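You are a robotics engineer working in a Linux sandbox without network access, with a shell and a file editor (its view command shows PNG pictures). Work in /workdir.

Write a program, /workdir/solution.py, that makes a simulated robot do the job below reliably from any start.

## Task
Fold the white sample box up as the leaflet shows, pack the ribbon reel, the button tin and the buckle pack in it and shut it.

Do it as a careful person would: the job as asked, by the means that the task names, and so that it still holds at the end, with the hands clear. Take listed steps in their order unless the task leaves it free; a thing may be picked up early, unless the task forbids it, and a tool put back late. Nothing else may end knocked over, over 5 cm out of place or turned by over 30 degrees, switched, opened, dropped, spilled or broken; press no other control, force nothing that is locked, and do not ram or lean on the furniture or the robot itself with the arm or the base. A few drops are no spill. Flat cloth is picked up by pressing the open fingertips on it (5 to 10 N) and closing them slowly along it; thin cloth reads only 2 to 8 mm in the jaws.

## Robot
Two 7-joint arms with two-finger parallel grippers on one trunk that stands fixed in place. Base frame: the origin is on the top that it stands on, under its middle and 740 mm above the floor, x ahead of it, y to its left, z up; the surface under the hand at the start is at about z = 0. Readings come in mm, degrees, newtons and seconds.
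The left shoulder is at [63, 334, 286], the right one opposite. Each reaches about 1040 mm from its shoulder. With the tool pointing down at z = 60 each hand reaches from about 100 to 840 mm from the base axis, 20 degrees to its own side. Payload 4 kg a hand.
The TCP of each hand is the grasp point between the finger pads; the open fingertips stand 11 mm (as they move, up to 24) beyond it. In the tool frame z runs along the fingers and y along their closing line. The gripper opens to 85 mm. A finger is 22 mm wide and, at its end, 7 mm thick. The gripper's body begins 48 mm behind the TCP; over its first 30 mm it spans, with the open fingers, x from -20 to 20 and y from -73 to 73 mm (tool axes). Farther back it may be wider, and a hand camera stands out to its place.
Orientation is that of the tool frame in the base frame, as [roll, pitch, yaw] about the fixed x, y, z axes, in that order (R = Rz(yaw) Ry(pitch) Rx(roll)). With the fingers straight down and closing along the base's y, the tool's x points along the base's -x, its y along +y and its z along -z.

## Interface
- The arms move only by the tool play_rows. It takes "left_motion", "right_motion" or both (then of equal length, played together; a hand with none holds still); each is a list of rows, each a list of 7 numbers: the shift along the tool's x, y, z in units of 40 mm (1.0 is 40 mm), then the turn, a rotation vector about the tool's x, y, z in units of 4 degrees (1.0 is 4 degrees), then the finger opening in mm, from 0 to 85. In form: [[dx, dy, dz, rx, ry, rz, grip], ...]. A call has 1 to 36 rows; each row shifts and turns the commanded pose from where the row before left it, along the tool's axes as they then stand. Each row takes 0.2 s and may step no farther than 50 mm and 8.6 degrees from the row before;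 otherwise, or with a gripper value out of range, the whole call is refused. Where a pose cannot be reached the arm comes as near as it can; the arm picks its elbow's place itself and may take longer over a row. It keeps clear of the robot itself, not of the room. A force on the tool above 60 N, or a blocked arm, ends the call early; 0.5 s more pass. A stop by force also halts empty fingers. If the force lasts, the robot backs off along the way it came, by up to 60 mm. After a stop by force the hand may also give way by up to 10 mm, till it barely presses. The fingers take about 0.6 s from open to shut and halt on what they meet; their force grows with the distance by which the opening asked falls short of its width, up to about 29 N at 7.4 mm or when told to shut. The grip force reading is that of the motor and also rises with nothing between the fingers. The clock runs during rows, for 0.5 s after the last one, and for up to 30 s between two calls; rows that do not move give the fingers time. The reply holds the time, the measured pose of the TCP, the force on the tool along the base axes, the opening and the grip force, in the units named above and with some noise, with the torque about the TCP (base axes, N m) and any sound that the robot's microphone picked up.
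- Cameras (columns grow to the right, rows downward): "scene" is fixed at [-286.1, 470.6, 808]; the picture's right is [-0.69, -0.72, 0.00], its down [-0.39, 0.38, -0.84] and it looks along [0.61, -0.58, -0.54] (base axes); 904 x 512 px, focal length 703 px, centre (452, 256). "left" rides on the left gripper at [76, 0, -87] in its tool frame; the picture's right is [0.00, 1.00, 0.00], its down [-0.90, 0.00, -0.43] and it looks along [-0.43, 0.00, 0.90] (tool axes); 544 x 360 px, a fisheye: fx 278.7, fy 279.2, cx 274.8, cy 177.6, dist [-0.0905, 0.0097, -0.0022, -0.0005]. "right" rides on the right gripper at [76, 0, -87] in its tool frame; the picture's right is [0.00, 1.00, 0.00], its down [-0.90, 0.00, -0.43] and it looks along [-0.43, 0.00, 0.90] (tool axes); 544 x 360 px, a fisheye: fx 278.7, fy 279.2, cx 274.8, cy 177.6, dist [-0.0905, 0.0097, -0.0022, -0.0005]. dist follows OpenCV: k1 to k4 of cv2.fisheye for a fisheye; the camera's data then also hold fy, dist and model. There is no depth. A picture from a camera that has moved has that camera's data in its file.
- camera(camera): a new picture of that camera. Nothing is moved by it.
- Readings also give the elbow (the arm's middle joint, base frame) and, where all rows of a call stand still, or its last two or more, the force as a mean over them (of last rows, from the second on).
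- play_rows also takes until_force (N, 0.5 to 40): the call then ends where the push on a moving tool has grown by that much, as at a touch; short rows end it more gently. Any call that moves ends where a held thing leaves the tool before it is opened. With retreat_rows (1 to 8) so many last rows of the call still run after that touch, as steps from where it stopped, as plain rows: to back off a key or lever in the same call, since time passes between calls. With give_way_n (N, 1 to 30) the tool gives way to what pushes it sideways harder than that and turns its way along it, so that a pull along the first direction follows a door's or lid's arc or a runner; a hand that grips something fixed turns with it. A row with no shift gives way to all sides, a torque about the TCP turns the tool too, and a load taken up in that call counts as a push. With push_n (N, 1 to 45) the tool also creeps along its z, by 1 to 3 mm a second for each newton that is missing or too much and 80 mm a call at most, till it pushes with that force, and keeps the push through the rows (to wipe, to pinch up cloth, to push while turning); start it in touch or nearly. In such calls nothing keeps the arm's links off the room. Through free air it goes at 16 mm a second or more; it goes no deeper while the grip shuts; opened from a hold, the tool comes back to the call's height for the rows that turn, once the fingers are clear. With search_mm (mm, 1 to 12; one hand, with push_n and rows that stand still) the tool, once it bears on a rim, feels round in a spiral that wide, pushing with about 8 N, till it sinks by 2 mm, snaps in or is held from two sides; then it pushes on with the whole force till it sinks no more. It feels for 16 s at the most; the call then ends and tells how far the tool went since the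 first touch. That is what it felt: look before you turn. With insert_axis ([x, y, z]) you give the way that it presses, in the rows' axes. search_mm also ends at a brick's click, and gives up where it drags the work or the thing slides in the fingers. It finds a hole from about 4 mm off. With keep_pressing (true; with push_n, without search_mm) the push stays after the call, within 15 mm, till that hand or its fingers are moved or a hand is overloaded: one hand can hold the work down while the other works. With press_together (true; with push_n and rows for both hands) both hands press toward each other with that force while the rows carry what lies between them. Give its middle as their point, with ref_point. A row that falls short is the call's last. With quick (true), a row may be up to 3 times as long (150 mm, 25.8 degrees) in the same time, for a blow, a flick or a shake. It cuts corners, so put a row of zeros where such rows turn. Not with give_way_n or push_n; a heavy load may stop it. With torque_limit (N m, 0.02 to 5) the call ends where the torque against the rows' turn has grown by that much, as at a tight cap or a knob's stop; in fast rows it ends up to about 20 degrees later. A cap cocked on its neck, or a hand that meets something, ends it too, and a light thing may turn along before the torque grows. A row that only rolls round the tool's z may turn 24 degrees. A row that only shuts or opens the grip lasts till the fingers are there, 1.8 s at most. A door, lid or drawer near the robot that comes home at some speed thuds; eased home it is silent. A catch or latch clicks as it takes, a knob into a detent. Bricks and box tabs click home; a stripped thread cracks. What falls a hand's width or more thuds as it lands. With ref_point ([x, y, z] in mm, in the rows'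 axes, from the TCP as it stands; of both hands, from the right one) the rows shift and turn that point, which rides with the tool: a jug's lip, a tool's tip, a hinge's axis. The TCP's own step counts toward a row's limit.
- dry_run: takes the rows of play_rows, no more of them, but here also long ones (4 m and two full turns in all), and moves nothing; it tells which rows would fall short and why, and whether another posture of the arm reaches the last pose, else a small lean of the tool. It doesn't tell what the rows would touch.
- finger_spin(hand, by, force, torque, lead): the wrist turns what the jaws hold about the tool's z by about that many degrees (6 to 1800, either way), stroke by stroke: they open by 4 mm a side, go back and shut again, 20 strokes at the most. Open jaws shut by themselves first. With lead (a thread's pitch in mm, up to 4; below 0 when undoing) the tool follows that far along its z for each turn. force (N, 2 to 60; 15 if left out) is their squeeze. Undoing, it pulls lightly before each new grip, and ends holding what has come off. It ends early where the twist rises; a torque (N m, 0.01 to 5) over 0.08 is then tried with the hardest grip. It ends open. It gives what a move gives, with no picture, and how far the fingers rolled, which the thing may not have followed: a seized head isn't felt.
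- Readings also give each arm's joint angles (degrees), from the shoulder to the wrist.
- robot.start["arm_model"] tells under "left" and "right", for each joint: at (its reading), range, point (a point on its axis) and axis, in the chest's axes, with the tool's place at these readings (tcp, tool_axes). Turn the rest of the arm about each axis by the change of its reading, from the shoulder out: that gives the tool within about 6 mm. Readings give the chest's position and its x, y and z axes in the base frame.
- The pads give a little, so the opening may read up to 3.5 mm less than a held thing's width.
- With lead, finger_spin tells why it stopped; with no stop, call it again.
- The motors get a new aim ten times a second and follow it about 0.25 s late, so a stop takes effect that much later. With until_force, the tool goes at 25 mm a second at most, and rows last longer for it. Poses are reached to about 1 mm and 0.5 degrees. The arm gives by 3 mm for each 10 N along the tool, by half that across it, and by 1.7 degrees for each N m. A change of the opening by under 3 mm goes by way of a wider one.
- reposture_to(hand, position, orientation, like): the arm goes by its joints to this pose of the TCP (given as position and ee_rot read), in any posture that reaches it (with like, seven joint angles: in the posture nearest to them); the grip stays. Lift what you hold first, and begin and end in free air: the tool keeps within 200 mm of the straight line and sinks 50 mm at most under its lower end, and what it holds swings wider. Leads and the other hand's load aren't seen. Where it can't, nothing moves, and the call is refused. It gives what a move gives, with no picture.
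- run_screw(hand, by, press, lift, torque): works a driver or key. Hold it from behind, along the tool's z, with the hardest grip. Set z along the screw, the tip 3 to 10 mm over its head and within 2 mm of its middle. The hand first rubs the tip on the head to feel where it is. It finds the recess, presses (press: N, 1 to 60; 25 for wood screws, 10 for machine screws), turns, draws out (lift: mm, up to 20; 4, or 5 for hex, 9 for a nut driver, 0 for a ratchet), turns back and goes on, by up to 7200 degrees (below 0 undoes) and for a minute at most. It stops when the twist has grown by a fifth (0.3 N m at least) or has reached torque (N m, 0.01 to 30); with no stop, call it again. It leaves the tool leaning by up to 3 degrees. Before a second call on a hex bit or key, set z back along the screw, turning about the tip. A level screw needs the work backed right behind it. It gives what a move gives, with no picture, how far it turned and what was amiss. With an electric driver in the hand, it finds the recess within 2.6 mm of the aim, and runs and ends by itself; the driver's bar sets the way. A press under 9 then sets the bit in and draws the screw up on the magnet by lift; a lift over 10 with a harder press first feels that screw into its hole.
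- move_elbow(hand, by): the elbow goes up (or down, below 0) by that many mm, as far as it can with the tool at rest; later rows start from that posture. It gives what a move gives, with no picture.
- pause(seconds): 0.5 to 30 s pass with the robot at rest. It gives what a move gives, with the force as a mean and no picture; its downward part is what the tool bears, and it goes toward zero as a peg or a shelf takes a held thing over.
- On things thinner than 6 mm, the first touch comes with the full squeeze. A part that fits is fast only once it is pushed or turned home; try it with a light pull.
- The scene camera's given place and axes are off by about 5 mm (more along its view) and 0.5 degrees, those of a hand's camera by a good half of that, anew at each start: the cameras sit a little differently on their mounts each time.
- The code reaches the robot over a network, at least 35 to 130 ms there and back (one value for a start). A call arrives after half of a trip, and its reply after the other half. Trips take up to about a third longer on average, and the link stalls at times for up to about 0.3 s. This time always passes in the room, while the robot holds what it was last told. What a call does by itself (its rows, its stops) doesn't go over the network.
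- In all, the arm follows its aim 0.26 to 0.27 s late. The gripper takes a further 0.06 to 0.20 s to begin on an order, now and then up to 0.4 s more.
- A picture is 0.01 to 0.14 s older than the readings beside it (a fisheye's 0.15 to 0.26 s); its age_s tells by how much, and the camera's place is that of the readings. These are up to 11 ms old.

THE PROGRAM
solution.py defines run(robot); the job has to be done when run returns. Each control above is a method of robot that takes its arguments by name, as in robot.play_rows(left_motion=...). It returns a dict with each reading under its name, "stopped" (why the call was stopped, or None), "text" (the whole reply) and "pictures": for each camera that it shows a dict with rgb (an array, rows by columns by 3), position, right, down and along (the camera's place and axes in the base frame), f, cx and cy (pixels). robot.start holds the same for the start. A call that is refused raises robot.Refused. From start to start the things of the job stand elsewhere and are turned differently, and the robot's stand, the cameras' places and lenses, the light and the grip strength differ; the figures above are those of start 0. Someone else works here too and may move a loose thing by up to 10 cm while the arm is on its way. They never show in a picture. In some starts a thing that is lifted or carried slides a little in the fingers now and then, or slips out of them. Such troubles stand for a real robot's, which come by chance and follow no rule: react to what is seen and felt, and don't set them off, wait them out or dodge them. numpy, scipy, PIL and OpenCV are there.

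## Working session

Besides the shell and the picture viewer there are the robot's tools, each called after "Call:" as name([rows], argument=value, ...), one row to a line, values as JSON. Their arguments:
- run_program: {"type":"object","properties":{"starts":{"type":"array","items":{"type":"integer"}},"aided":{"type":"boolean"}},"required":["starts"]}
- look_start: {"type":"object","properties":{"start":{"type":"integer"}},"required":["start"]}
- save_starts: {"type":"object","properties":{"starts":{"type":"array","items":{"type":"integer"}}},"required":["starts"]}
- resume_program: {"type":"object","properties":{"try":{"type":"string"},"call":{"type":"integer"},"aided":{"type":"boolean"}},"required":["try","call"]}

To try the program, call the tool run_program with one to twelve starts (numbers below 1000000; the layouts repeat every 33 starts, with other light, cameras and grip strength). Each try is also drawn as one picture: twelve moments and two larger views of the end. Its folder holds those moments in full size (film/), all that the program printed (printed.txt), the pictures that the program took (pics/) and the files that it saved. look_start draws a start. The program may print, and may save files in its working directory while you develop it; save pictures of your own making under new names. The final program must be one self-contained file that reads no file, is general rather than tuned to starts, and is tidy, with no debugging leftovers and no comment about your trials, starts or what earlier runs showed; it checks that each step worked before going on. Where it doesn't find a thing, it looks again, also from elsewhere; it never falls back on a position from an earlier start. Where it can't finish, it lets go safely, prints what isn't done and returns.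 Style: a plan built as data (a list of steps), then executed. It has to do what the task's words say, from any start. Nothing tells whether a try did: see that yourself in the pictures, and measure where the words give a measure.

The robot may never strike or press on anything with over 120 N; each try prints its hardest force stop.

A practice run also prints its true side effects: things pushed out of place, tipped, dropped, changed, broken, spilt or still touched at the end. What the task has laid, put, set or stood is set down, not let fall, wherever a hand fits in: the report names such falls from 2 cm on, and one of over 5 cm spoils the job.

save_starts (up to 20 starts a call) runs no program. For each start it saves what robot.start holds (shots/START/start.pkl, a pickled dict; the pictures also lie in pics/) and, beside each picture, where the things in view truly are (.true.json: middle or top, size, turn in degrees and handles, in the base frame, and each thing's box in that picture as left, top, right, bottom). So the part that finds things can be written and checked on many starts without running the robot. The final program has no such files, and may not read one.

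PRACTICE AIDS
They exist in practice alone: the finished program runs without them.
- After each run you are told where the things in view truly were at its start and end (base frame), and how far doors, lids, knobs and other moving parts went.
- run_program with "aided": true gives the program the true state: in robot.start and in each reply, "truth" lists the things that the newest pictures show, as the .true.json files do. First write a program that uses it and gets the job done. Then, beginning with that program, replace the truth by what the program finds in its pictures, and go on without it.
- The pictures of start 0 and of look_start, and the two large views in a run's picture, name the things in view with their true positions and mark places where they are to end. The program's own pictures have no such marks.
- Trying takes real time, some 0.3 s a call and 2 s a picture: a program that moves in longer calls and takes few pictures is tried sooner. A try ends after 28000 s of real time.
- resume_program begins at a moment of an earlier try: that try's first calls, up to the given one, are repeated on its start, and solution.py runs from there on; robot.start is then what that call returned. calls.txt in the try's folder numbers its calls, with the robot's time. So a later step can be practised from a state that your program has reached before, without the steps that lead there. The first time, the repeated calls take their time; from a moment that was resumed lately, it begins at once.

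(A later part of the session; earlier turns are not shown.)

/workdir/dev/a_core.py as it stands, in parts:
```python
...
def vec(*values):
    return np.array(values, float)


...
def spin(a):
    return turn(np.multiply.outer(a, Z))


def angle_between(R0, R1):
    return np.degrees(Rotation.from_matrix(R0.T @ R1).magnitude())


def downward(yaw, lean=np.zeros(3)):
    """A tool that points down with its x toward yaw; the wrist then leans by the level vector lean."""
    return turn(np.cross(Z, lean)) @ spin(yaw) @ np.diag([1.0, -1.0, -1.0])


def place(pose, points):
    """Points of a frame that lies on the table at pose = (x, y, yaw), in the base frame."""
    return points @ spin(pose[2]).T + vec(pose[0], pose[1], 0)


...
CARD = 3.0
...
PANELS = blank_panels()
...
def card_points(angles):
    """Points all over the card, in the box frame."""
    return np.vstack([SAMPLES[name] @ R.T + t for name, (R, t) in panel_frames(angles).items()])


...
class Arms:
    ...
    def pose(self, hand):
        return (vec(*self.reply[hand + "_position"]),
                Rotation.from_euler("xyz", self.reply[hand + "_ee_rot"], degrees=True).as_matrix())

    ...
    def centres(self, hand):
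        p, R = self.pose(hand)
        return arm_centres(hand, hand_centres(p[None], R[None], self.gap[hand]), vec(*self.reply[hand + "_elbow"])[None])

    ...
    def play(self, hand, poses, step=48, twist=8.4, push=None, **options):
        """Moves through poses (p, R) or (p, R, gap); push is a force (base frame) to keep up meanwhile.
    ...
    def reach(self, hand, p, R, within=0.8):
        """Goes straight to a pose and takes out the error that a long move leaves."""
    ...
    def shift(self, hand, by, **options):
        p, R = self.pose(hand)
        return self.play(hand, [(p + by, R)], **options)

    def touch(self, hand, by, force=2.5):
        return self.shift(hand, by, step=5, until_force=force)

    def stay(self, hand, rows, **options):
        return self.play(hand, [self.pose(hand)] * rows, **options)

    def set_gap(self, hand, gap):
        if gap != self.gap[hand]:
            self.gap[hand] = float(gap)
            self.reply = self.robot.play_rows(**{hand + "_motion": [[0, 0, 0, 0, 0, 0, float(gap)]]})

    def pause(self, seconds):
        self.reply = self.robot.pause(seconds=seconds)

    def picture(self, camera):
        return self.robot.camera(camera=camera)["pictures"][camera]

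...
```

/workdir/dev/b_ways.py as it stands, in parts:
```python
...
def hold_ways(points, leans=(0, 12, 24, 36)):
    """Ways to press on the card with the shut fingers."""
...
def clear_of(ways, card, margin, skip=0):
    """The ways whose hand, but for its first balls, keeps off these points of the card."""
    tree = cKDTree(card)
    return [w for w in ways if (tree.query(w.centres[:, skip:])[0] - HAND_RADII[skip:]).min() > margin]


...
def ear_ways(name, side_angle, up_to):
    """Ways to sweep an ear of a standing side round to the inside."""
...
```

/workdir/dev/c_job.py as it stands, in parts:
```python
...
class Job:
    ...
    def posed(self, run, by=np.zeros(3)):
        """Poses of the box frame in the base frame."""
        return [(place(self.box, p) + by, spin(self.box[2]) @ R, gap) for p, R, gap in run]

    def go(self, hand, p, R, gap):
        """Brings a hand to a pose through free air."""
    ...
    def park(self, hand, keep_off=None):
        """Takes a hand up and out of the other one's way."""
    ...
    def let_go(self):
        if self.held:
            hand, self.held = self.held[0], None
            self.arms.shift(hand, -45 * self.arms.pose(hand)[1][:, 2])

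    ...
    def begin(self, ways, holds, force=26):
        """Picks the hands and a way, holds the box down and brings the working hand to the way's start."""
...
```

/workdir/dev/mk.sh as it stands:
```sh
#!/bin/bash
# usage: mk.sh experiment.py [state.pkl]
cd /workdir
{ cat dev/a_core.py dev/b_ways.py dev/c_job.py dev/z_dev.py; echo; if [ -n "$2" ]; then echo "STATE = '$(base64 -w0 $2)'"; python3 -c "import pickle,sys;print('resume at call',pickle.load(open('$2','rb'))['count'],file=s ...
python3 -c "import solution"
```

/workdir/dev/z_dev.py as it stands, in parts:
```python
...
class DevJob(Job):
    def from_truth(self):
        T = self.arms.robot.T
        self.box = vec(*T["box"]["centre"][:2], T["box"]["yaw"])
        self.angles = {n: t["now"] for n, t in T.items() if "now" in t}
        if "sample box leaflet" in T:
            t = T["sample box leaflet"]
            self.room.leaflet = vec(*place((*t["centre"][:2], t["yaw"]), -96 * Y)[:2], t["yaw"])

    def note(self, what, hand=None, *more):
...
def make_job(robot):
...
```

```bash
cd /workdir; cat dev/b_ways.py dev/c_job.py dev/z_dev.py dev/x1.py
```

```text
# ---------------------------------------------------------------- ways to do a stroke

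class Way:
    """One way to do a stroke: named runs of poses (p, R, gap) in the box frame, and what speaks against it."""

    def __init__(self, cost, **runs):
        self.cost, self.runs = cost, runs
        poses = [pose for run in runs.values() for pose in run[:-1:3] + run[-1:]]
        self.P, self.R, self.gaps = (np.array(column) for column in zip(*poses))
        self.centres = hand_centres(self.P, self.R, self.gaps)


class Finger:
    """The part of a hand that pushes: the pad of the hinder finger, or the narrow side of the shut fingers."""

    def __init__(self, toward, roll, back=0, side=0, gap=0, foremost=False):
        self.gap = float(gap)
        self.R = turn(toward * side) @ turn(np.cross(toward, Z) * back) @ downward(bearing(toward) + roll)
        ahead = toward @ self.R
        if roll % 180:
            edge = [(x, (1 if foremost else -1) * np.sign(ahead[1]) * gap / 2, tip_length(gap)) for x in (-11, 11)]
        else:
            edge = [(11 * np.sign(ahead[0]), y, tip_length(gap)) for y in (-7, 7)]
        edge = np.array(edge) @ self.R.T
        self.reach = edge.mean(0)
        self.reach[2] = edge[:, 2].min()

    def at(self, point):
        return point - self.reach, self.R, self.gap


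def crease_of(name):
    """The middle of a panel's crease, the direction into the panel and its width, in the flat blank."""
    _, point, outward, outline = PANELS[name]
    return point + CARD / 2 * Z, outward, ((outline - point[:2]) @ outward[:2]).max()


def swung(outward, angle):
    return cos(angle) * outward + sin(angle) * Z


def lift_runs(finger, crease, outward, width, up_to):
    """Down beside a flat panel's edge, against it, and up with it."""
    foot = crease * vec(1, 1, 0) + width * outward
    return dict(near=[finger.at(foot + 12 * outward + 25 * Z), finger.at(foot + 9 * outward + 4 * Z)],
                lift=[finger.at(crease + width * swung(outward, a) - CARD / 2 * Z) for a in np.r_[0, 3, np.arange(7, up_to + 1, 5)]])


def fold_ways(name, places, up_to):
    """Ways to lift a flat panel by its edge and to bend it over."""
    crease, outward, width = crease_of(name)
    ways = []
    for shift in places:
        point = crease + shift * np.cross(Z, outward)
        for roll in (90, -90):
            for back, side in ((10, 0),):
                finger = Finger(-outward, roll, back, side, 36)
                over = [finger.at(point + (width + 9) * outward + h * Z) for h in (0.7 * width, 2)]
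                for a in np.r_[np.arange(12, up_to, 9), up_to]:
                    r = width - min(11, width * sin(a) - 2)
                    if a < 90 - back:
                        tip = point + width * swung(outward, a) - (width - r) * swung(outward, 90 - back)
                    else:
                        tip = point + r * swung(outward, a)
                    over.append(finger.at(tip + CARD / 2 * swung(outward, a - 90)))
                away = over[-1:-11:-2] + [(over[-10][0] + 30 * Z + 10 * outward, *over[-10][1:])]
                lift = lift_runs(Finger(-outward, roll, 4.5, side, 60), point, outward, width, 42)
                ways.append(Way(abs(side) / 10, **lift, over=over, away=away))
    return ways


def hold_ways(points, leans=(0, 12, 24, 36)):
    """Ways to press on the card with the shut fingers."""
    ways = []
    corners = np.array([(x, y, 24) for x in (-11, 11) for y in (-7, 7)])
    for lean in leans:
        for toward in np.arange(0, 360, 30) if lean else [0]:
            for roll in np.arange(0, 360, 45):
                R = downward(toward + roll, lean * heading(toward))
                reach = R @ (24 * Z) * vec(1, 1, 0) + (corners @ R.T)[:, 2].min() * Z
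                ways += [Way(lean / 20, down=[(p - reach - h * R[:, 2], R, 0.0) for h in (40, 0)]) for p in points]
    return ways


def clear_of(ways, card, margin, skip=0):
    """The ways whose hand, but for its first balls, keeps off these points of the card."""
    tree = cKDTree(card)
    return [w for w in ways if (tree.query(w.centres[:, skip:])[0] - HAND_RADII[skip:]).min() > margin]


def shortfall(value, wanted):
    """What it costs to have less room than wanted; with none at all it can't be done."""
    return np.where(value > 0, 4 * np.clip(1 - value / wanted, 0, 1) ** 2, np.inf)


def rate(hand, ways, pose, room):
    """For a hand and the box at pose: (cost, way, balls of the arm) of the ways that can be done, best first."""
    starts = np.cumsum([0] + [len(w.P) for w in ways])
    P = place(pose, np.vstack([w.P for w in ways]))
    joints, elbow, _ = posture(hand, P, spin(pose[2]) @ np.vstack([w.R for w in ways]))
    cost = vec(*[w.cost for w in ways]) + shortfall(np.minimum.reduceat(joints, starts[:-1]), 30)
    rated = []
    live = np.flatnonzero(np.isfinite(cost))
    if len(live):
        rows = np.concatenate([np.arange(starts[i], starts[i + 1]) for i in live])
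        balls = arm_centres(hand, place(pose, np.vstack([ways[i].centres for i in live])), elbow[rows])
        cuts = np.cumsum([0] + [len(ways[i].P) for i in live])
        cost = cost[live] + shortfall(np.minimum.reduceat(room.clearance(balls), cuts[:-1]) - 10, 30)
        rated = [(c, ways[i], balls[a:b]) for c, i, a, b in zip(cost, live, cuts, cuts[1:]) if np.isfinite(c)]
    return sorted(rated, key=lambda entry: entry[0])


def pair_up(ways, holds, pose, room, held=None, enough=0):
    """The cheapest (cost, worker, way, hold) of all; held = (hand, hold) costs less, as it is there already."""
    best = (np.inf, None, None, None)
    for worker in HANDS:
        strokes = rate(worker, ways, pose, room)
        if not strokes or strokes[0][0] >= best[0]:
            continue
        helps = [(cost + 3, hold, balls) for cost, hold, balls in rate(other(worker), holds, pose, room)]
        if held and held[0] != worker:
            helps = [(0.0, hold, balls) for _, hold, balls in rate(held[0], [held[1]], pose, room)] + helps
        if not helps:
            continue
        help_cost = vec(*[entry[0] for entry in helps])
        help_balls = np.array([entry[2][-1] for entry in helps])
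        for cost, way, balls in strokes:
            hopeful = np.flatnonzero(cost + help_cost < best[0])
            for some in np.array_split(hopeful, len(hopeful) // 60 + 1):
                some = some[cost + help_cost[some] < best[0]]
                if len(some):
                    gaps = ball_gap(help_balls[some], ARM_RADII, balls, ARM_RADII)
                    total = cost + help_cost[some] + shortfall(gaps - 20, 30)
                    if total.min() < best[0]:
                        best = (total.min(), worker, way, helps[some[total.argmin()]][1])
            if best[0] < enough:
                return best
    return best


def ear_ways(name, side_angle, up_to):
    """Ways to sweep an ear of a standing side round to the inside."""
    side = PANELS[name][0]
    R, t = panel_frames({side: side_angle})[side]
    outward, end = PANELS[side][2], PANELS[name][2]
    inward = R @ Z
    hinge = R @ (HALF_W * outward + 20 * outward + EAR_Y * end + CARD / 2 * Z) + t
    ways = []
    for yaw in np.arange(0, 360, 45):
        for lean in (0,):
            tool = downward(yaw, lean * end)
            outline = np.array([(x, y, 24) for x in (-11, 11) for y in (-9, 9)]) @ tool.T
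            middle = outline.mean(0)
            sweep = []
            angles = np.r_[np.arange(-45, up_to, 15), up_to, up_to - 25, up_to - 50, 80, 65]
            for a, height in zip(angles, np.linspace(40, 7, len(angles))):
                lengthwise, ahead = cos(a) * end + sin(a) * inward, cos(a) * inward - sin(a) * end
                corner = (outline - middle)[((outline - middle) @ ahead).argmax()]
                point = hinge + 38 * lengthwise - (CARD / 2 + corner @ ahead) * ahead
                sweep.append((point * vec(1, 1, 0) + height * Z - middle, tool, 0.0))
            up = [(sweep[0][0] + 12 * outward - 12 * end + h * Z, tool, 0.0) for h in (30, 0)]
            ways.append(Way(0, near=up, sweep=sweep[:-4], away=sweep[-4:] + [(sweep[-1][0] + 60 * Z, tool, 0.0)]))
    return ways


def roll_ways():
    """Ways to lift the front wall, to roll its inner wall over the ears and to pinch it home."""
    crease = vec(0, (TOP_Y + INNER_Y) / 2, CARD / 2)
    ways = []
    for roll in (90, -90):
        def inner(y, z, back, gap):
            return Finger(Y, roll, back, 0, gap, foremost=True).at(vec(0, y, z))
        under = [inner(-212, 45, 10, 0), inner(-208, 3, 10, 0)]
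        up = [inner(y, z, 10, 0) for y, z in ((-197, 4), (-194, 20), (-188, 36), (-178, 50), (-165, 62), (-149, 73),
                                              (-131, 81), (-112, 86))] + [inner(-94, 88, 15, 50)]
        over = [inner(y, z, 20, 50) for y, z in ((-72, 86), (-58, 78), (-49, 68), (-45, 56))]
        down = [inner(*point) for point in ((-46, 46, 18, 46), (-50, 36, 14, 41), (-56, 26, 8, 34), (-63, 18, 0, 27))]
        ways.append(Way(0, **lift_runs(Finger(Y, roll, 4.5, 0, 60), crease, -Y, crease[1] - INNER_END, 57), under=under,
                        up=up, over=over, down=down, pinch=[inner(-83.2, 18, 0, 0)]))
    return ways


# ---------------------------------------------------------------- the job

GIVE = 0.25


class Job:
    def __init__(self, robot):
        self.arms = Arms(robot)
        self.room = Room()
        self.box = None
        self.angles = {}
        self.held = None

    def card(self):
        return place(self.box, card_points(self.angles))

    def posed(self, run, by=np.zeros(3)):
        """Poses of the box frame in the base frame."""
        return [(place(self.box, p) + by, spin(self.box[2]) @ R, gap) for p, R, gap in run]

    def go(self, hand, p, R, gap):
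        """Brings a hand to a pose through free air."""
        arms = self.arms
        route = arms.route(hand, p, R, gap, self.room, self.card())
        if route is None and not (self.held and self.held[0] != hand):
            self.park(other(hand))
            route = arms.route(hand, p, R, gap, self.room, self.card())
        if route is None:
            raise Trouble(f"there is no free path for the {hand} hand")
        if arms.play(hand, [(*pose, gap) for pose in route]):
            raise Trouble(f"the {hand} hand met something on its way")
        arms.reach(hand, p, R, 2.5)

    def park(self, hand, keep_off=None):
        """Takes a hand up and out of the other one's way."""
        arms = self.arms
        here = to_chart(hand, *(v[None] for v in arms.pose(hand)))[0]
        C = np.array([(azimuth, radius, height, 0, 0, np.clip(here[5], -120, 120))
                      for azimuth in np.arange(-100, 101, 10) for radius in (300, 380, 460, 540)
                      for height in (500, 600, 700)])
        P, R = from_chart(hand, C)
        joints, elbow, _ = posture(hand, P, R)
        balls = arm_centres(hand, hand_centres(P, R, arms.gap[hand]), elbow)
        others = arms.centres(other(hand))
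        others = others if keep_off is None else np.vstack([others, keep_off])
        cost = (np.linalg.norm((C - here) * CHART_SCALE, axis=1) / 200 + shortfall(joints, 30)
                + shortfall(self.room.clearance(balls) - 25, 40)
                + 3 * shortfall(ball_gap(balls, ARM_RADII, others, ARM_RADII) - 40, 120))
        for i in np.argsort(cost)[:8]:
            route = arms.route(hand, P[i], R[i], arms.gap[hand], self.room, self.card())
            if np.isfinite(cost[i]) and route is not None:
                arms.play(hand, route)
                return

    def make_room(self, hand, way):
        """Parks the other hand if it is where this one has to work."""
        balls = rate(hand, [way], self.box, self.room)[0][2]
        if ball_gap(self.arms.centres(other(hand)), ARM_RADII, balls, ARM_RADII)[0] < 60:
            self.park(other(hand), balls)

    def let_go(self):
        if self.held:
            hand, self.held = self.held[0], None
            self.arms.shift(hand, -45 * self.arms.pose(hand)[1][:, 2])

    def hold(self, hand, way, force):
        """Presses the card down and keeps it so."""
        arms = self.arms
        if self.held == (hand, way):
            return
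        self.let_go()
        self.make_room(hand, way)
        above, (p, R, _) = self.posed(way.runs["down"])
        self.go(hand, *above)
        arms.play(hand, [(p + 4 * Z, R)])
        arms.touch(hand, -12 * Z)
        arms.stay(hand, 4, push=-force * Z, keep_pressing=True)
        self.held = hand, way
        arms.shift(hand, GIVE * arms.force(hand) * vec(1, 1, 0), push=-force * Z, keep_pressing=True)

    def begin(self, ways, holds, force=26):
        """Picks the hands and a way, holds the box down and brings the working hand to the way's start."""
        held = self.held if self.held and self.held[1] in holds else None
        cost, hand, way, hold = pair_up(ways, holds, self.box, self.room, held)
        if hand is None:
            raise Trouble("the hands can't get at it")
        self.hold(other(hand), hold, force)
        self.go(hand, *self.posed(next(iter(way.runs.values())))[0])
        return hand, way

    def lift_edge(self, hand, way, inward, force):
        """Feels for a flat panel's edge and carries it up by friction; returns how far off the edge was."""
        arms = self.arms
        p, R, _ = self.posed(way.runs["near"])[-1]
        arms.reach(hand, p, R)
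        arms.touch(hand, -6 * Z, 2)
        self.note("table", hand)
        if not arms.touch(hand, 22 * inward - 0.4 * Z, 3.5):
            raise Trouble("the edge was not felt")
        self.note("edge", hand)
        start = self.posed(way.runs["lift"])[0][0]
        off = arms.pose(hand)[0] - start
        arms.play(hand, self.posed(way.runs["lift"][:1] * 3, off + 3 * inward), push=force * inward)
        self.note("preload", hand)
        across = np.cross(Z, inward)
        ease = GIVE * (arms.force(hand) @ across) * across
        arms.play(hand, self.posed(way.runs["lift"][1:], arms.pose(hand)[0] - start + ease), push=force * inward)
        return (off @ inward) * inward

    def fold(self, name, ways, holds, wait):
        arms = self.arms
        hand, way = self.begin(ways, holds)
        off = self.lift_edge(hand, way, spin(self.box[2]) @ -PANELS[name][2], 15)
        self.note("lifted", hand, off)
        self.from_truth(); off *= 0
        arms.play(hand, self.posed(way.runs["over"], off))
        arms.pause(wait)
        self.note("over", hand)
        arms.play(hand, self.posed(way.runs["away"], off))
        self.note("away", hand)


# ================================================================ development glue
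import pickle, base64, time
np.set_printoptions(precision=1, suppress=True, linewidth=200)
SHORT = {"front wall": "front", "wall top": "top", "inner wall": "inner", "back wall": "back", "lid flap": "flap",
         "left lid wing": "left wing", "right lid wing": "right wing", "": "box"}


class Spy:
    """Counts the calls and keeps the truth."""
    def __init__(self, robot, count=0):
        self.r, self.count, self.T, self.Refused, self.start = robot, count, {}, robot.Refused, robot.start
        self.keep(robot.start)

    def keep(self, reply):
        self.seen = set()
        for t in reply.get("truth") or []:
            n = t["name"].replace("white sample box", "").strip()
            self.T[SHORT.get(n, n)] = t
            self.seen.add(SHORT.get(n, n))

    def __getattr__(self, name):
        def call(**k):
            reply = getattr(self.r, name)(**k)
            self.count += 1
            self.keep(reply)
            text = reply.get("text", "")
            if reply.get("stopped") and "as was asked" not in reply["stopped"]:
                print("   STOP", self.count, reply["stopped"])
            for word in ("click", "thud", "crack", "short", "sound", "heard"):
                if word in text:
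                    i = text.index(word)
                    print("   TEXT", self.count, text[max(0, i - 80):i + 100].replace("\n", " | "))
                    break
            return reply
        return call


class DevJob(Job):
    def from_truth(self):
        T = self.arms.robot.T
        self.box = vec(*T["box"]["centre"][:2], T["box"]["yaw"])
        self.angles = {n: t["now"] for n, t in T.items() if "now" in t}
        if "sample box leaflet" in T:
            t = T["sample box leaflet"]
            self.room.leaflet = vec(*place((*t["centre"][:2], t["yaw"]), -96 * Y)[:2], t["yaw"])

    def note(self, what, hand=None, *more):
        spy, arms = self.arms.robot, self.arms
        b = spy.T["box"]
        s = f"[{spy.count} t{arms.reply['clock']:.0f}] {what}"
        if hand:
            s += f" {hand} tcp{unplace(self.box, arms.pose(hand)[0])} F{arms.force(hand) @ spin(self.box[2])}"
        if self.held: s += f" H{arms.force(self.held[0]) @ spin(self.box[2])}"
        print(s, *more, "|", b["centre"], b["yaw"], b["tilt"],
              " ".join(f"{''.join(w[0] for w in n.split()) if ' ' in n else n}={t['now']:.0f}{'' if n in spy.seen else '?'}"
                       for n, t in spy.T.items() if abs(t.get("now", 0)) > 0.9))

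    def save(self, name):
        spy = self.arms.robot
        held = self.held and (self.held[0], self.held[1].runs)
        state = dict(count=spy.count, T=spy.T, box=self.box, angles=self.angles, held=held, gap=self.arms.gap,
                     room=self.room.__dict__, extra=getattr(self, "extra", None))
        pickle.dump(state, open(f"state_{name}.pkl", "wb"))
        print(f"=== saved {name} at call {spy.count}")


def make_job(robot):
    state = pickle.loads(base64.b64decode(STATE)) if STATE else None
    job = DevJob(Spy(robot, state["count"] if state else 0))
    if state:
        job.arms.robot.T = {**state["T"], **job.arms.robot.T}
        job.box, job.angles, job.arms.gap, job.extra = state["box"], state["angles"], state["gap"], state["extra"]
        job.room.__dict__.update(state["room"])
        job.held = state["held"] and (state["held"][0], Way(0, **state["held"][1]))
    return job
def sides(job):
    holds = hold_ways([vec(x, y, CARD) for x, y in ((0, 0), (0, 50), (0, -50), (-45, 0), (45, 0))])
    for name in ("right side", "left side"):
        ways = fold_ways(name, (0, -40, 40), 167)
        card = np.vstack([card_points({**job.angles, name: a}) for a in (60, 90, 115, 140, 165)])
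        job.fold(name, ways, clear_of(holds, card[card[:, 2] > 8], 4), 4)
        job.from_truth()
    job.save("sides")


def ears(job):
    arms = job.arms
    holds = hold_ways([vec(x, y, CARD) for x, y in ((0, 0), (0, 50), (0, -50), (-45, 0), (45, 0))])
    for name in ("left front ear", "right front ear", "right back ear", "left back ear"):
        ways = ear_ways(name, job.angles[PANELS[name][0]], 148)
        card = card_points(job.angles)
        hand, way = job.begin(ways, clear_of(holds, card[card[:, 2] > 8], 4), 12)
        job.from_truth()
        arms.play(hand, job.posed(way.runs["near"] + way.runs["sweep"]))
        arms.pause(3)
        arms.play(hand, job.posed(way.runs["away"]))
        job.note("away", hand)
        job.from_truth()
    job.save("ears")


def front(job):
    arms = job.arms
    card = card_points(job.angles)
    good = clear_of(hold_ways([vec(x, 50, CARD) for x in (0,)]), card[card[:, 2] > 8], 4)
    hand, way = job.begin(roll_ways(), good, 24)
    job.from_truth()
    job.lift_edge(hand, way, spin(job.box[2]) @ Y, 14)
    job.note("lifted", hand); job.from_truth()
    arms.play(hand, job.posed(way.runs["under"] + way.runs["up"][:-1]))
    job.note("up", hand)
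    job.extra = hand, way.runs
    job.save("up")
    for part in ("up", "over", "down", "pinch"):
        for pose in way.runs[part][-1 if part == "up" else 0:]:
            stopped = arms.play(hand, job.posed([pose]), **(dict(until_force=20) if part in ("over", "down") else {}))
            job.note(part, hand, arms.reply[hand + "_finger_gap"])
            if stopped: return
    arms.stay(hand, 3)
    job.note("pinched", hand, arms.reply[hand + "_finger_gap"])
    arms.set_gap(hand, 30)
    arms.shift(hand, 60 * Z)
    job.note("free", hand)
    job.save("front")


def run(robot):
    job = make_job(robot); job.from_truth()
    sides(job); ears(job); front(job)
```

```bash
cd /workdir; ls runs | tail -30; cat dev/x2.py; tail -40 runs/026_start28/printed.txt; ls runs/026_start28 runs/026_start28/film
```

```text
003_start1
004_start1
005_start19
005_start5
006_start33
007_start0
008_start0
009_start0
010_start0
011_start0
012_start13
013_start0
014_start28
015_start28
016_start28
017_start28
018_start28
019_start28
020_start28
021_start28
022_start28
023_start28
024_start28
025_start28
026_start28
def run(robot):
    job = make_job(robot); job.from_truth(); arms = job.arms
    holds = hold_ways([vec(x, y, CARD) for x, y in ((0, 0), (0, 50), (0, -50), (-45, 0), (45, 0))])
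    for name, forces in (("right side", (6, 9, 12, 15, 18, 22)), ("left side", (16, 16, 20))):
        ways = fold_ways(name, (0,), 135)
        card = np.vstack([card_points({**job.angles, name: a}) for a in (60, 90, 115, 140)])
        good = clear_of(holds, card[card[:, 2] > 8], 4)
        hand, way = job.begin(ways, good)
        job.from_truth()
        off = job.lift_edge(hand, way, spin(job.box[2]) @ -PANELS[name][2], 15)
        job.note("lifted", hand); job.from_truth()
        over = job.posed(way.runs["over"])
        arms.play(hand, over)
        outward = PANELS[name][2]
        for f in forces:
            arms.stay(hand, 12, push=f * (spin(job.box[2]) @ swung(outward, 245)))
            job.note(f"press {f}", hand, arms.robot.T[name]["now"])
            arms.play(hand, over[::-1][:9])
            job.note("    rest", None, arms.robot.T[name]["now"])
            arms.play(hand, over[-9:])
        arms.play(hand, over[::-1][:9])
        arms.shift(hand, 50 * Z)
        job.from_truth()
    job.save("sides")
[10 t14] table right tcp[128.9 -40.6  21.6] F[ 0.1 -0.7  0.5] H[-2.1  5.6 25.1] | [500.0, -246.0, 2.0] 6.0 0 
[11 t15] edge right tcp[119.  -41.3  21.6] F[ 1.2 -0.5  0.1] H[-2.8  5.6 25.4] | [500.0, -246.0, 2.0] 6.0 0 
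[12 t16] preload right tcp[115.6 -43.6  23.5] F[10.8 -2.  -0.5] H[-3.7  5.5 25.2] | [498.0, -247.0, 2.0] 5.0 0 rs=3
[13 t19] lifted right tcp[ 89.3 -41.7  56.4] F[ 0.   0.3 -0.8] H[-4.6  5.3 25.9] [-0.5 -0.1  0. ] | [496.0, -247.0, 1.0] 5.0 0 rs=9
[15 t28] over right tcp[ 45.8 -40.3  44.3] F[2.3 0.5 8.9] H[-5.6  3.9 25.4] | [496.0, -248.0, 1.0] 5.0 0 rbe=-59 rs=155 rfe=-59
[16 t30] away right tcp[ 89.2 -39.7  91.1] F[ 0.3 -0.2 -0.4] H[-4.8  4.5 23.9] | [496.0, -248.0, 2.0] 5.0 0 rbe=-31 rs=89 rfe=-31
[27 t46] table left tcp[-128.5   40.    21.6] F[0.7 0.1 0.6] H[-3.2  1.6 26. ] | [495.0, -246.0, 2.0] 5.0 0 rbe=-31 rs=88 rfe=-31
[28 t48] edge left tcp[-118.7   40.    21.6] F[-0.8  0.5  0.5] H[-1.9  1.  26.4] | [495.0, -246.0, 2.0] 5.0 0 rbe=-31 rs=88 rfe=-31
[29 t49] preload left tcp[-114.2   41.1   20.9] F[-11.    3.7   2. ] H[ 1.2 -0.3 25.1] | [499.0, -247.0, 2.0] 4.0 0 rbe=-31 rs=88 rfe=-31
[30 t51] lifted left tcp[-94.   42.2  57. ] F[-9.9  4.8  3.6] H[ 4.1 -1.7 25.9] [0.9 0.1 0. ] | [503.0, -247.0, 2.0] 3.0 0 ls=44 rbe=-31 rs=88 rfe=-31
[32 t60] over left tcp[-39.8  39.3  43.6] F[-9.6  1.4  7.2] H[ 3.7 -1.2 24.6] | [504.0, -247.0, 2.0] 2.0 0 lbe=-72 lfe=-72 ls=159 rbe=-31 rs=88 rfe=-31
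[33 t62] away left tcp[-87.6  42.   92.1] F[-0.6  0.7  0.5] H[ 4.7 -0.5 25.7] | [504.0, -247.0, 2.0] 2.0 0 lbe=-39 lfe=-39 ls=91 rbe=-31 rs=88 rfe=-31
=== saved sides at call 33
[44 t86] away right tcp[ -66.9 -107.1   90.5] F[ 0.3 -0.2 -0.3] H[ 0.5  5.4 12. ] | [507.0, -225.0, 2.0] -4.0 0 lbe=-38 lfe=94 ls=94 top=1 rbe=-31 rs=88 rfe=-31
[48 t99] away right tcp[  70.9 -112.7   92.2] F[-0.9 -1.4 -0.4] H[-1.2  3.7 12.4] | [504.0, -226.0, 2.0] -4.0 0 lbe=-38 lfe=94 ls=94 top=1 rbe=-31 rs=82 rfe=84
[58 t128] away right tcp[ 69.8 109.9  87.4] F[ 0.4 -0.6 -0.4] H[-0.8  1.2 10.5] | [505.0, -227.0, 2.0] -4.0 0 lbe=-38 lfe=94 ls=94 top=1 rbe=90 rs=88 rfe=84
[69 t156] away left tcp[-69.1 109.1  89.9] F[0.1 0.5 0.3] H[ 1.3 -5.4 11.1] | [523.0, -264.0, 2.0] -7.0 0 lbe=70 lfe=55 ls=86 rbe=89 rs=88 rfe=84
=== saved ears at call 69
[80 t172] table right tcp[   0.9 -172.    21.5] F[ 0.1 -0.3 -0.7] H[-2.9  2.5 23. ] | [524.0, -265.0, 1.0] -7.0 0 lbe=70 lfe=55 ls=86 rbe=89 rs=88 rfe=83
[81 t173] edge right tcp[   1.4 -164.2   21.7] F[-0.5 -1.7 -0.2] H[-3.5  2.5 21.9] | [524.0, -265.0, 1.0] -7.0 0 lbe=70 lfe=55 ls=86 rbe=89 rs=88 rfe=83
[82 t174] preload right tcp[   1.5 -162.3   21.8] F[  0.2 -12.4   0. ] H[-2.5  3.5 22.7] | [524.0, -265.0, 1.0] -7.0 0 lbe=70 lfe=55 ls=86 rbe=89 rs=88 rfe=83
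[83 t178] lifted right tcp[   1.7 -138.7   65.7] F[-1.5 -5.8  5.2] H[-3.7  4.7 23.3] | [525.0, -264.0, 1.0] -7.0 0 lbe=70 lfe=55 inner=15 ls=86 top=43 rbe=89 rs=88 rfe=83
[84 t180] up right tcp[  -1.9 -112.8  108.1] F[ 1.6 -1.6  1.3] H[-3.3  4.3 23.3] | [525.0, -264.0, 1.0] -7.0 0 lbe=70 lfe=77 inner=10 ls=70 top=39 rbe=89 rs=86 front=60 rfe=86
=== saved up at call 84
[85 t182] up right tcp[   0.1 -123.1  101.3] F[-0.8 -1.3 -0.2] H[-2.2  5.  23. ] 49.7 | [525.0, -264.0, 1.0] -7.0 0 lbe=70 lfe=83 inner=7 ls=70 top=32 rbe=89 rs=86 front=74 rfe=87
[86 t183] over right tcp[   0.  -103.5   97.2] F[ 0.5 -0.7  0.3] H[-3.8  4.5 23.8] 50.4 | [525.0, -264.0, 1.0] -7.0 0 lbe=70 lfe=92 inner=7 ls=70 top=31 rbe=89 rs=86 front=86 rfe=89
[87 t185] over right tcp[  0.1 -88.4  89.4] F[ 0.4 -3.1  3.3] H[-3.4  3.9 23.1] 50.3 | [525.0, -264.0, 1.0] -7.0 0 lbe=70 lfe=100 inner=10 ls=75 top=40 rbe=89 rs=86 front=91 rfe=92
[88 t186] over right tcp[  0.1 -80.6  80. ] F[-1.  -2.   4.8] H[-2.9  4.1 21.7] 50.3 | [525.0, -264.0, 1.0] -7.0 0 lbe=70 lfe=100 inner=12 ls=81 top=54 rbe=89 rs=86 front=91 rfe=94
[89 t187] over right tcp[  0.2 -74.4  68.1] F[ 0.  -0.1  5.2] H[-4.4  4.  23.1] 50.7 | [525.0, -264.0, 1.0] -7.0 0 lbe=70 lfe=98 inner=13 ls=86 top=73 rbe=89 rs=87 front=91 rfe=96
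[90 t188] down right tcp[  0.  -74.1  59.2] F[-0.4 -0.   4.5] H[-3.4  4.3 22.4] 46.5 | [525.0, -264.0, 1.0] -7.0 0 lbe=70 lfe=93 inner=12 ls=89 top=91 rbe=89 rs=89 front=91 rfe=94
[91 t190] down right tcp[  0.9 -74.2  52.7] F[-0.4  0.1  4.9] H[-3.7  3.9 22.6] 44.8 | [525.0, -264.0, 1.0] -7.0 0 lbe=70 lfe=90 inner=18 ls=90 top=97 rbe=89 rs=90 front=90 rfe=92
[92 t190] down right tcp[  0.2 -75.3  47. ] F[0.5 2.1 4.5] H[-3.5  4.4 22.1] 34.0 | [525.0, -264.0, 1.0] -7.0 0 lbe=70 lfe=90 inner=37 ls=90 top=98 rbe=89 rs=90 front=90 rfe=91
[93 t191] down right tcp[  0.3 -75.8  41.2] F[-0.8  3.1  3.2] H[-2.1  4.4 23.6] 25.9 | [525.0, -264.0, 1.0] -7.0 0 lbe=70 lfe=90 inner=56 ls=90 top=98 rbe=89 rs=90 front=90 rfe=90
[94 t193] pinch right tcp[  0.4 -85.3  43.1] F[-0.6 -0.7  5.2] H[-2.3  2.3 21.5] 9.2 | [525.0, -266.0, 1.0] -7.0 0 lbe=70 lfe=90 inner=109 ls=90 top=71 rbe=89 rs=90 front=90 rfe=90
[95 t194] pinched right tcp[  0.4 -85.2  43. ] F[0.4 0.8 6.9] H[-2.4  2.1 21.8] 9.2 | [525.0, -266.0, 1.0] -7.0 0 lbe=70 lfe=90 inner=108 ls=90 top=72 rbe=89 rs=90 front=90 rfe=90
[97 t197] free right tcp[ -0.8 -86.8  99. ] F[-0.6 -0.5 -0.9] H[-2.7  2.5 23.6] | [525.0, -266.0, 1.0] -7.0 0 lbe=70 lfe=90 inner=102 ls=90 top=77 rbe=89 rs=90 front=90 rfe=90
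=== saved front at call 97
runs/026_start28:
calls.txt
film
film.png
pics
printed.txt
solution.py
state_ears.pkl
state_front.pkl
state_sides.pkl
state_up.pkl

runs/026_start28/film:
00_0s.png
01_12s.png
02_34s.png
03_48s.png
04_63s.png
05_76s.png
06_97s.png
07_119s.png
08_133s.png
09_151s.png
10_182s.png
11_197s.png
```

View /workdir/start0/pics/000_scene.png

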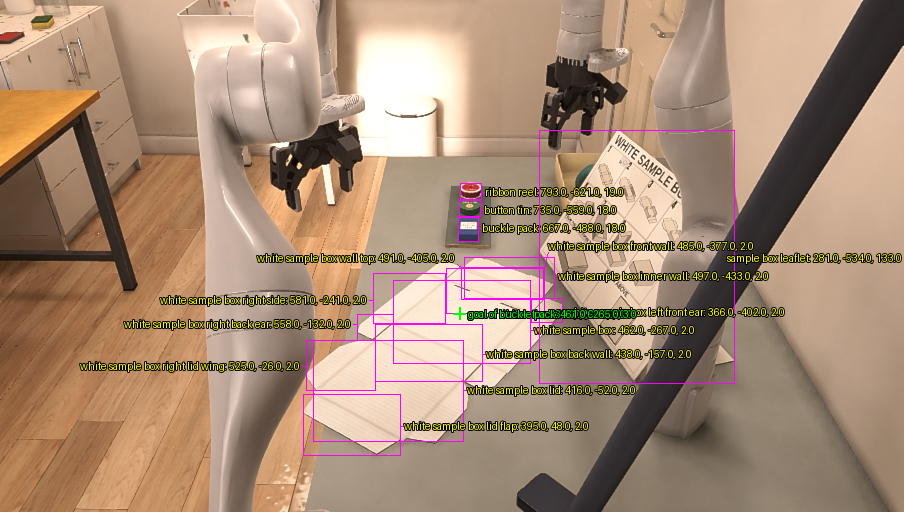

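```bash
cd /workdir; cat > dev/x2.py <<'EOF'
def run(robot):
    job = make_job(robot); job.from_truth(); arms = job.arms; spy = arms.robot
    import json
    print(json.dumps(robot.start["truth"], indent=None)[:3500])
    hand = "right"
    p, R = arms.pose(hand)
    # press wall top with closed fingers
    arms.set_gap(hand, 0)
    Rb = spin(job.box[2]) @ downward(0)
    Rb = min([spin(job.box[2]) @ downward(a) for a in (0, 90, 180, 270)], key=lambda r: angle_between(r, R))
    for x in (0,):
        arms.reach(hand, place(job.box, vec(x, -82, 24 + 62)), Rb)
        arms.touch(hand, -15 * Z, 3)
        job.note("top", hand); print(arms.reply["text"])
        for f in (5, 10, 20, 30):
            arms.stay(hand, 8, push=-f * Z)
            job.note(f"press {f}", hand)
        arms.shift(hand, 30 * Z)
        job.note("free", hand)
    job.let_go()
    job.park("left", arms.centres("right")[0])
    # look at the inner wall from inside
    for k, (y, lean, h) in enumerate(((60, 25, 110),)):
        R = spin(job.box[2]) @ downward(90, lean * Y)
        job.go("left", place(job.box, vec(0, y, h)), R, 85) if 0 else None
    for yaw in (90, -90):
        R = spin(job.box[2]) @ downward(yaw)
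        try:
            job.go(hand, place(job.box, vec(0, -20 if yaw == 90 else -60, 90)), R, 85)
            arms.picture(hand)
        except Trouble as e:
            print(e)
    arms.picture("scene")
EOF
dev/mk.sh x2.py runs/026_start28/state_front.pkl
```

```text
resume at call 97
```

Call:
resume_program(try="026_start28", call=97, aided=true)

```text
start 28: the program crashed; ended at 211 s after 10 calls; force stops 0; side effects: none; picture: runs/027_start28/film.png
truly, at the start (base frame, mm): white sample box middle [499.0, -244.0, 2.0], turned 6.0 degrees; ribbon reel middle [788.0, -525.0, 19.0], turned 122.0 degrees; white sample box inside top [499.0, -243.0, 3.0], turned 6.0 degrees; button tin middle [716.0, -570.0, 18.0], turned 122.0 degrees; buckle pack middle [633.0, -622.0, 18.0], turned 122.0 degrees; white sample box left lid wing middle [364.0, -35.0, 2.0], turned to 0.0 degrees (shut 90.0, open 0.0); white sample box lid middle [476.0, -26.0, 2.0], turned to -0.0 degrees (shut 90.0, open 0.0); white sample box left back ear middle [366.0, -146.0, 2.0], turned to 0.0 degrees (shut 90.0, open 0.0); white sample box lid flap middle [465.0, 76.0, 2.0], turned to 0.0 degrees (shut 90.0, open 0.0); white sample box back wall middle [487.0, -133.0, 2.0], turned to -0.0 degrees (shut 90.0, open 0.0); sample box leaflet middle [278.0, -593.0, 133.0], turned 136.0 degrees; white sample box right lid wing middle [587.0, -11.0, 2.0], turned to 0.0 degrees (shut 90.0, open 0.0); white sample box left front ear middle [389.0, -369.0, 2.0], turned to -0.0 degrees (shut 90.0, open 0.0); white sample box inner wall middle [517.0, -413.0, 2.0], turned to -0.0 degrees (shut 90.0, open 0.0); white sample box left side middle [377.0, -257.0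, 2.0], turned to -0.0 degrees (shut 90.0, open 0.0); white sample box wall top middle [514.0, -385.0, 2.0], turned to -0.0 degrees (shut 90.0, open 0.0)
truly, at the end (base frame, mm): white sample box middle [493.0, -229.0, 2.0], turned -9.0 degrees; ribbon reel middle [788.0, -525.0, 19.0], turned 122.0 degrees; white sample box inside top [493.0, -228.0, 3.0], turned -9.0 degrees; button tin middle [716.0, -570.0, 18.0], turned 122.0 degrees; buckle pack middle [633.0, -622.0, 18.0], turned 122.0 degrees; white sample box front wall middle [476.0, -340.0, 2.0], turned to 0.5 degrees (shut 90.0, open 0.0); white sample box right back ear middle [582.0, -158.0, 34.0], turned to 87.2 degrees (shut 90.0, open 0.0); white sample box left front ear middle [413.0, -302.0, 28.0], turned to 88.1 degrees (shut 90.0, open 0.0); white sample box wall top middle [471.0, -369.0, 3.0], turned to 14.4 degrees (shut 90.0, open 0.0); white sample box back wall middle [510.0, -118.0, 2.0], turned to 0.1 degrees (shut 90.0, open 0.0); white sample box inner wall middle [467.0, -396.0, 10.0], turned to -0.5 degrees (shut 90.0, open 0.0); white sample box right side middle [596.0, -245.0, 26.0], turned to 72.6 degrees (shut 90.0, open 0.0); white sample box right front ear middle [578.0, -356.0, 26.0], turned to 2.3 degrees (shut 90.0, open 0.0); white sample box left back ear middle [438.0, -131.0, 28.0], turned to 77.4 degrees (shut 90.0, open 0.0); white sample box left side middle [397.0, -215.0, 27.0], turned to 88.7 degrees (shut 90.0, open 0.0); white sample box lid middle [526.0, -13.0, 2.0], turned to -0.1 degrees (shut 90.0, open 0.0)
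truly, parts that move: white sample box left lid wing turns from 90 (shut) to 0 (open) degrees: 0 at the start, 0 to 0.1 on the way, 0.1 at the end; white sample box lid turns from 90 (shut) to 0 (open) degrees: -0 at the start, -0.2 to -0 on the way, -0.1 at the end; white sample box left back ear turns from 90 (shut) to 0 (open) degrees: 0 at the start, -72.4 to 137.3 on the way, 77.4 at the end; white sample box lid flap turns from 90 (shut) to 0 (open) degrees: 0 at the start, 0 to 0 on the way, 0 at the end; white sample box back wall turns from 90 (shut) to 0 (open) degrees: -0 at the start, -0 to 0.2 on the way, 0.1 at the end; white sample box right lid wing turns from 90 (shut) to 0 (open) degrees: 0 at the start, 0 to 0 on the way, -0 at the end; white sample box left front ear turns from 90 (shut) to 0 (open) degrees: -0 at the start, -72.5 to 156.3 on the way, 88.1 at the end; white sample box inner wall turns from 90 (shut) to 0 (open) degrees: -0 at the start, -0.5 to 14.9 on the way, -0.5 at the end
.4, 3.6, 23.5]
left_still pressing with: 24
left_moment: [0.08, 0.04, -0.01]
left_finger_gap: 0.3
left_grip_force: 29.3
left_joint angles: [51.2, 63.3, 25.4, 62.5, -55.0, 54.1, -92.1]
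left_elbow: [302.9, 40.9, 473.6]
right_position: [479.9, -311.9, 69.9]
right_ee_rot: [-179.9, 0.0, -9.2]
right_contact_force: [0.8, -0.7, -0.3]
right_moment: [0.05, 0.01, -0.02]
right_finger_gap: 0.3
right_grip_force: 31.3
right_joint angles: [7.7, 34.1, 7.8, 110.2, -7.5, 36.1, -4.3]
right_elbow: [295.7, -304.8, 635.3]
right joints allow a turn about the tool's z of: [220.0, -250.0]
chest position: [-0.1, -0.1, 285.8]
chest axes: [[1.0, 0.0, 0.0004], [0.0, 1.0, -0.0002], [-0.0004, 0.0002, 1.0]]
[102 t202] press 5 right tcp[ -0.  -82.3  53.9] F[ 0.4 -1.3 -0.9] H[-2.5  3.4 23.4] | [493.0, -230.0, 2.0] -9.0 0 lbe=77 lfe=88 ls=89 top=14 rbe=87 rs=73 rfe=2
[103 t204] press 10 right tcp[ -0.3 -82.6  26.6] F[-3.1 -1.5 13.2] H[-2.8  2.2 23.1] | [493.0, -230.0, 1.0] -9.0 0 lbe=77 lfe=88 ls=89 top=14 rbe=87 rs=73 rfe=2
[104 t207] press 20 right tcp[ -0.2 -82.5  26.5] F[-4.3 -0.6 19.4] H[-2.   3.1 23.5] | [493.0, -230.0, 1.0] -9.0 0 lbe=77 lfe=88 ls=89 top=14 rbe=87 rs=73 rfe=2
[105 t209] press 30 right tcp[ -0.1 -82.6  26.4] F[-7.9 -1.5 28.5] H[-2.4  3.6 21.8] | [493.0, -230.0, 1.0] -9.0 0 lbe=77 lfe=88 ls=89 top=14 rbe=87 rs=73 rfe=2
[106 t210] free right tcp[ -0.6 -83.   42.4] F[ 1.2 -0.3 -0.2] H[-2.4  3.2 22.8] | [493.0, -230.0, 2.0] -9.0 0 lbe=77 lfe=88 ls=89 top=14 rbe=87 rs=73 rfe=2
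Traceback (most recent call last):
  File "solution.py", line 824, in run
    job.park("left", arms.centres("right")[0])
    ~~~~~~~~^^^^^^^^^^^^^^^^^^^^^^^^^^^^^^^^^^
  File "solution.py", line 649, in park
    others = others if keep_off is None else np.vstack([others, keep_off])
                                             ~~~~~~~~~^^^^^^^^^^^^^^^^^^^^
ValueError: all the input arrays must have same number of dimensions, but the array at index 0 has 3 dimension(s) and the array at index 1 has 2 dimension(s)
```

```bash
cd /workdir; cat > dev/x2.py <<'EOF'
def run(robot):
    job = make_job(robot); job.from_truth(); arms = job.arms
    holds = hold_ways([vec(x, y, CARD) for x, y in ((0, 0), (0, 50), (0, -50), (-45, 0), (45, 0))])
    job.note("start")
    for name in ("left front ear", "left back ear"):
        ways = ear_ways(name, job.angles[PANELS[name][0]], 148)
        card = card_points(job.angles)
        hand, way = job.begin(ways, clear_of(holds, card[card[:, 2] > 8], 4), 24)
        job.from_truth()
        job.note("near", hand)
        for pose in job.posed(way.runs["near"][1:] + way.runs["sweep"]):
            arms.play(hand, [pose])
            job.note("sweep", hand)
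        arms.pause(1)
        arms.play(hand, job.posed(way.runs["away"]))
        job.note("away", hand)
        job.from_truth()
EOF
dev/mk.sh x2.py runs/026_start28/state_sides.pkl
```

```text
resume at call 33
```

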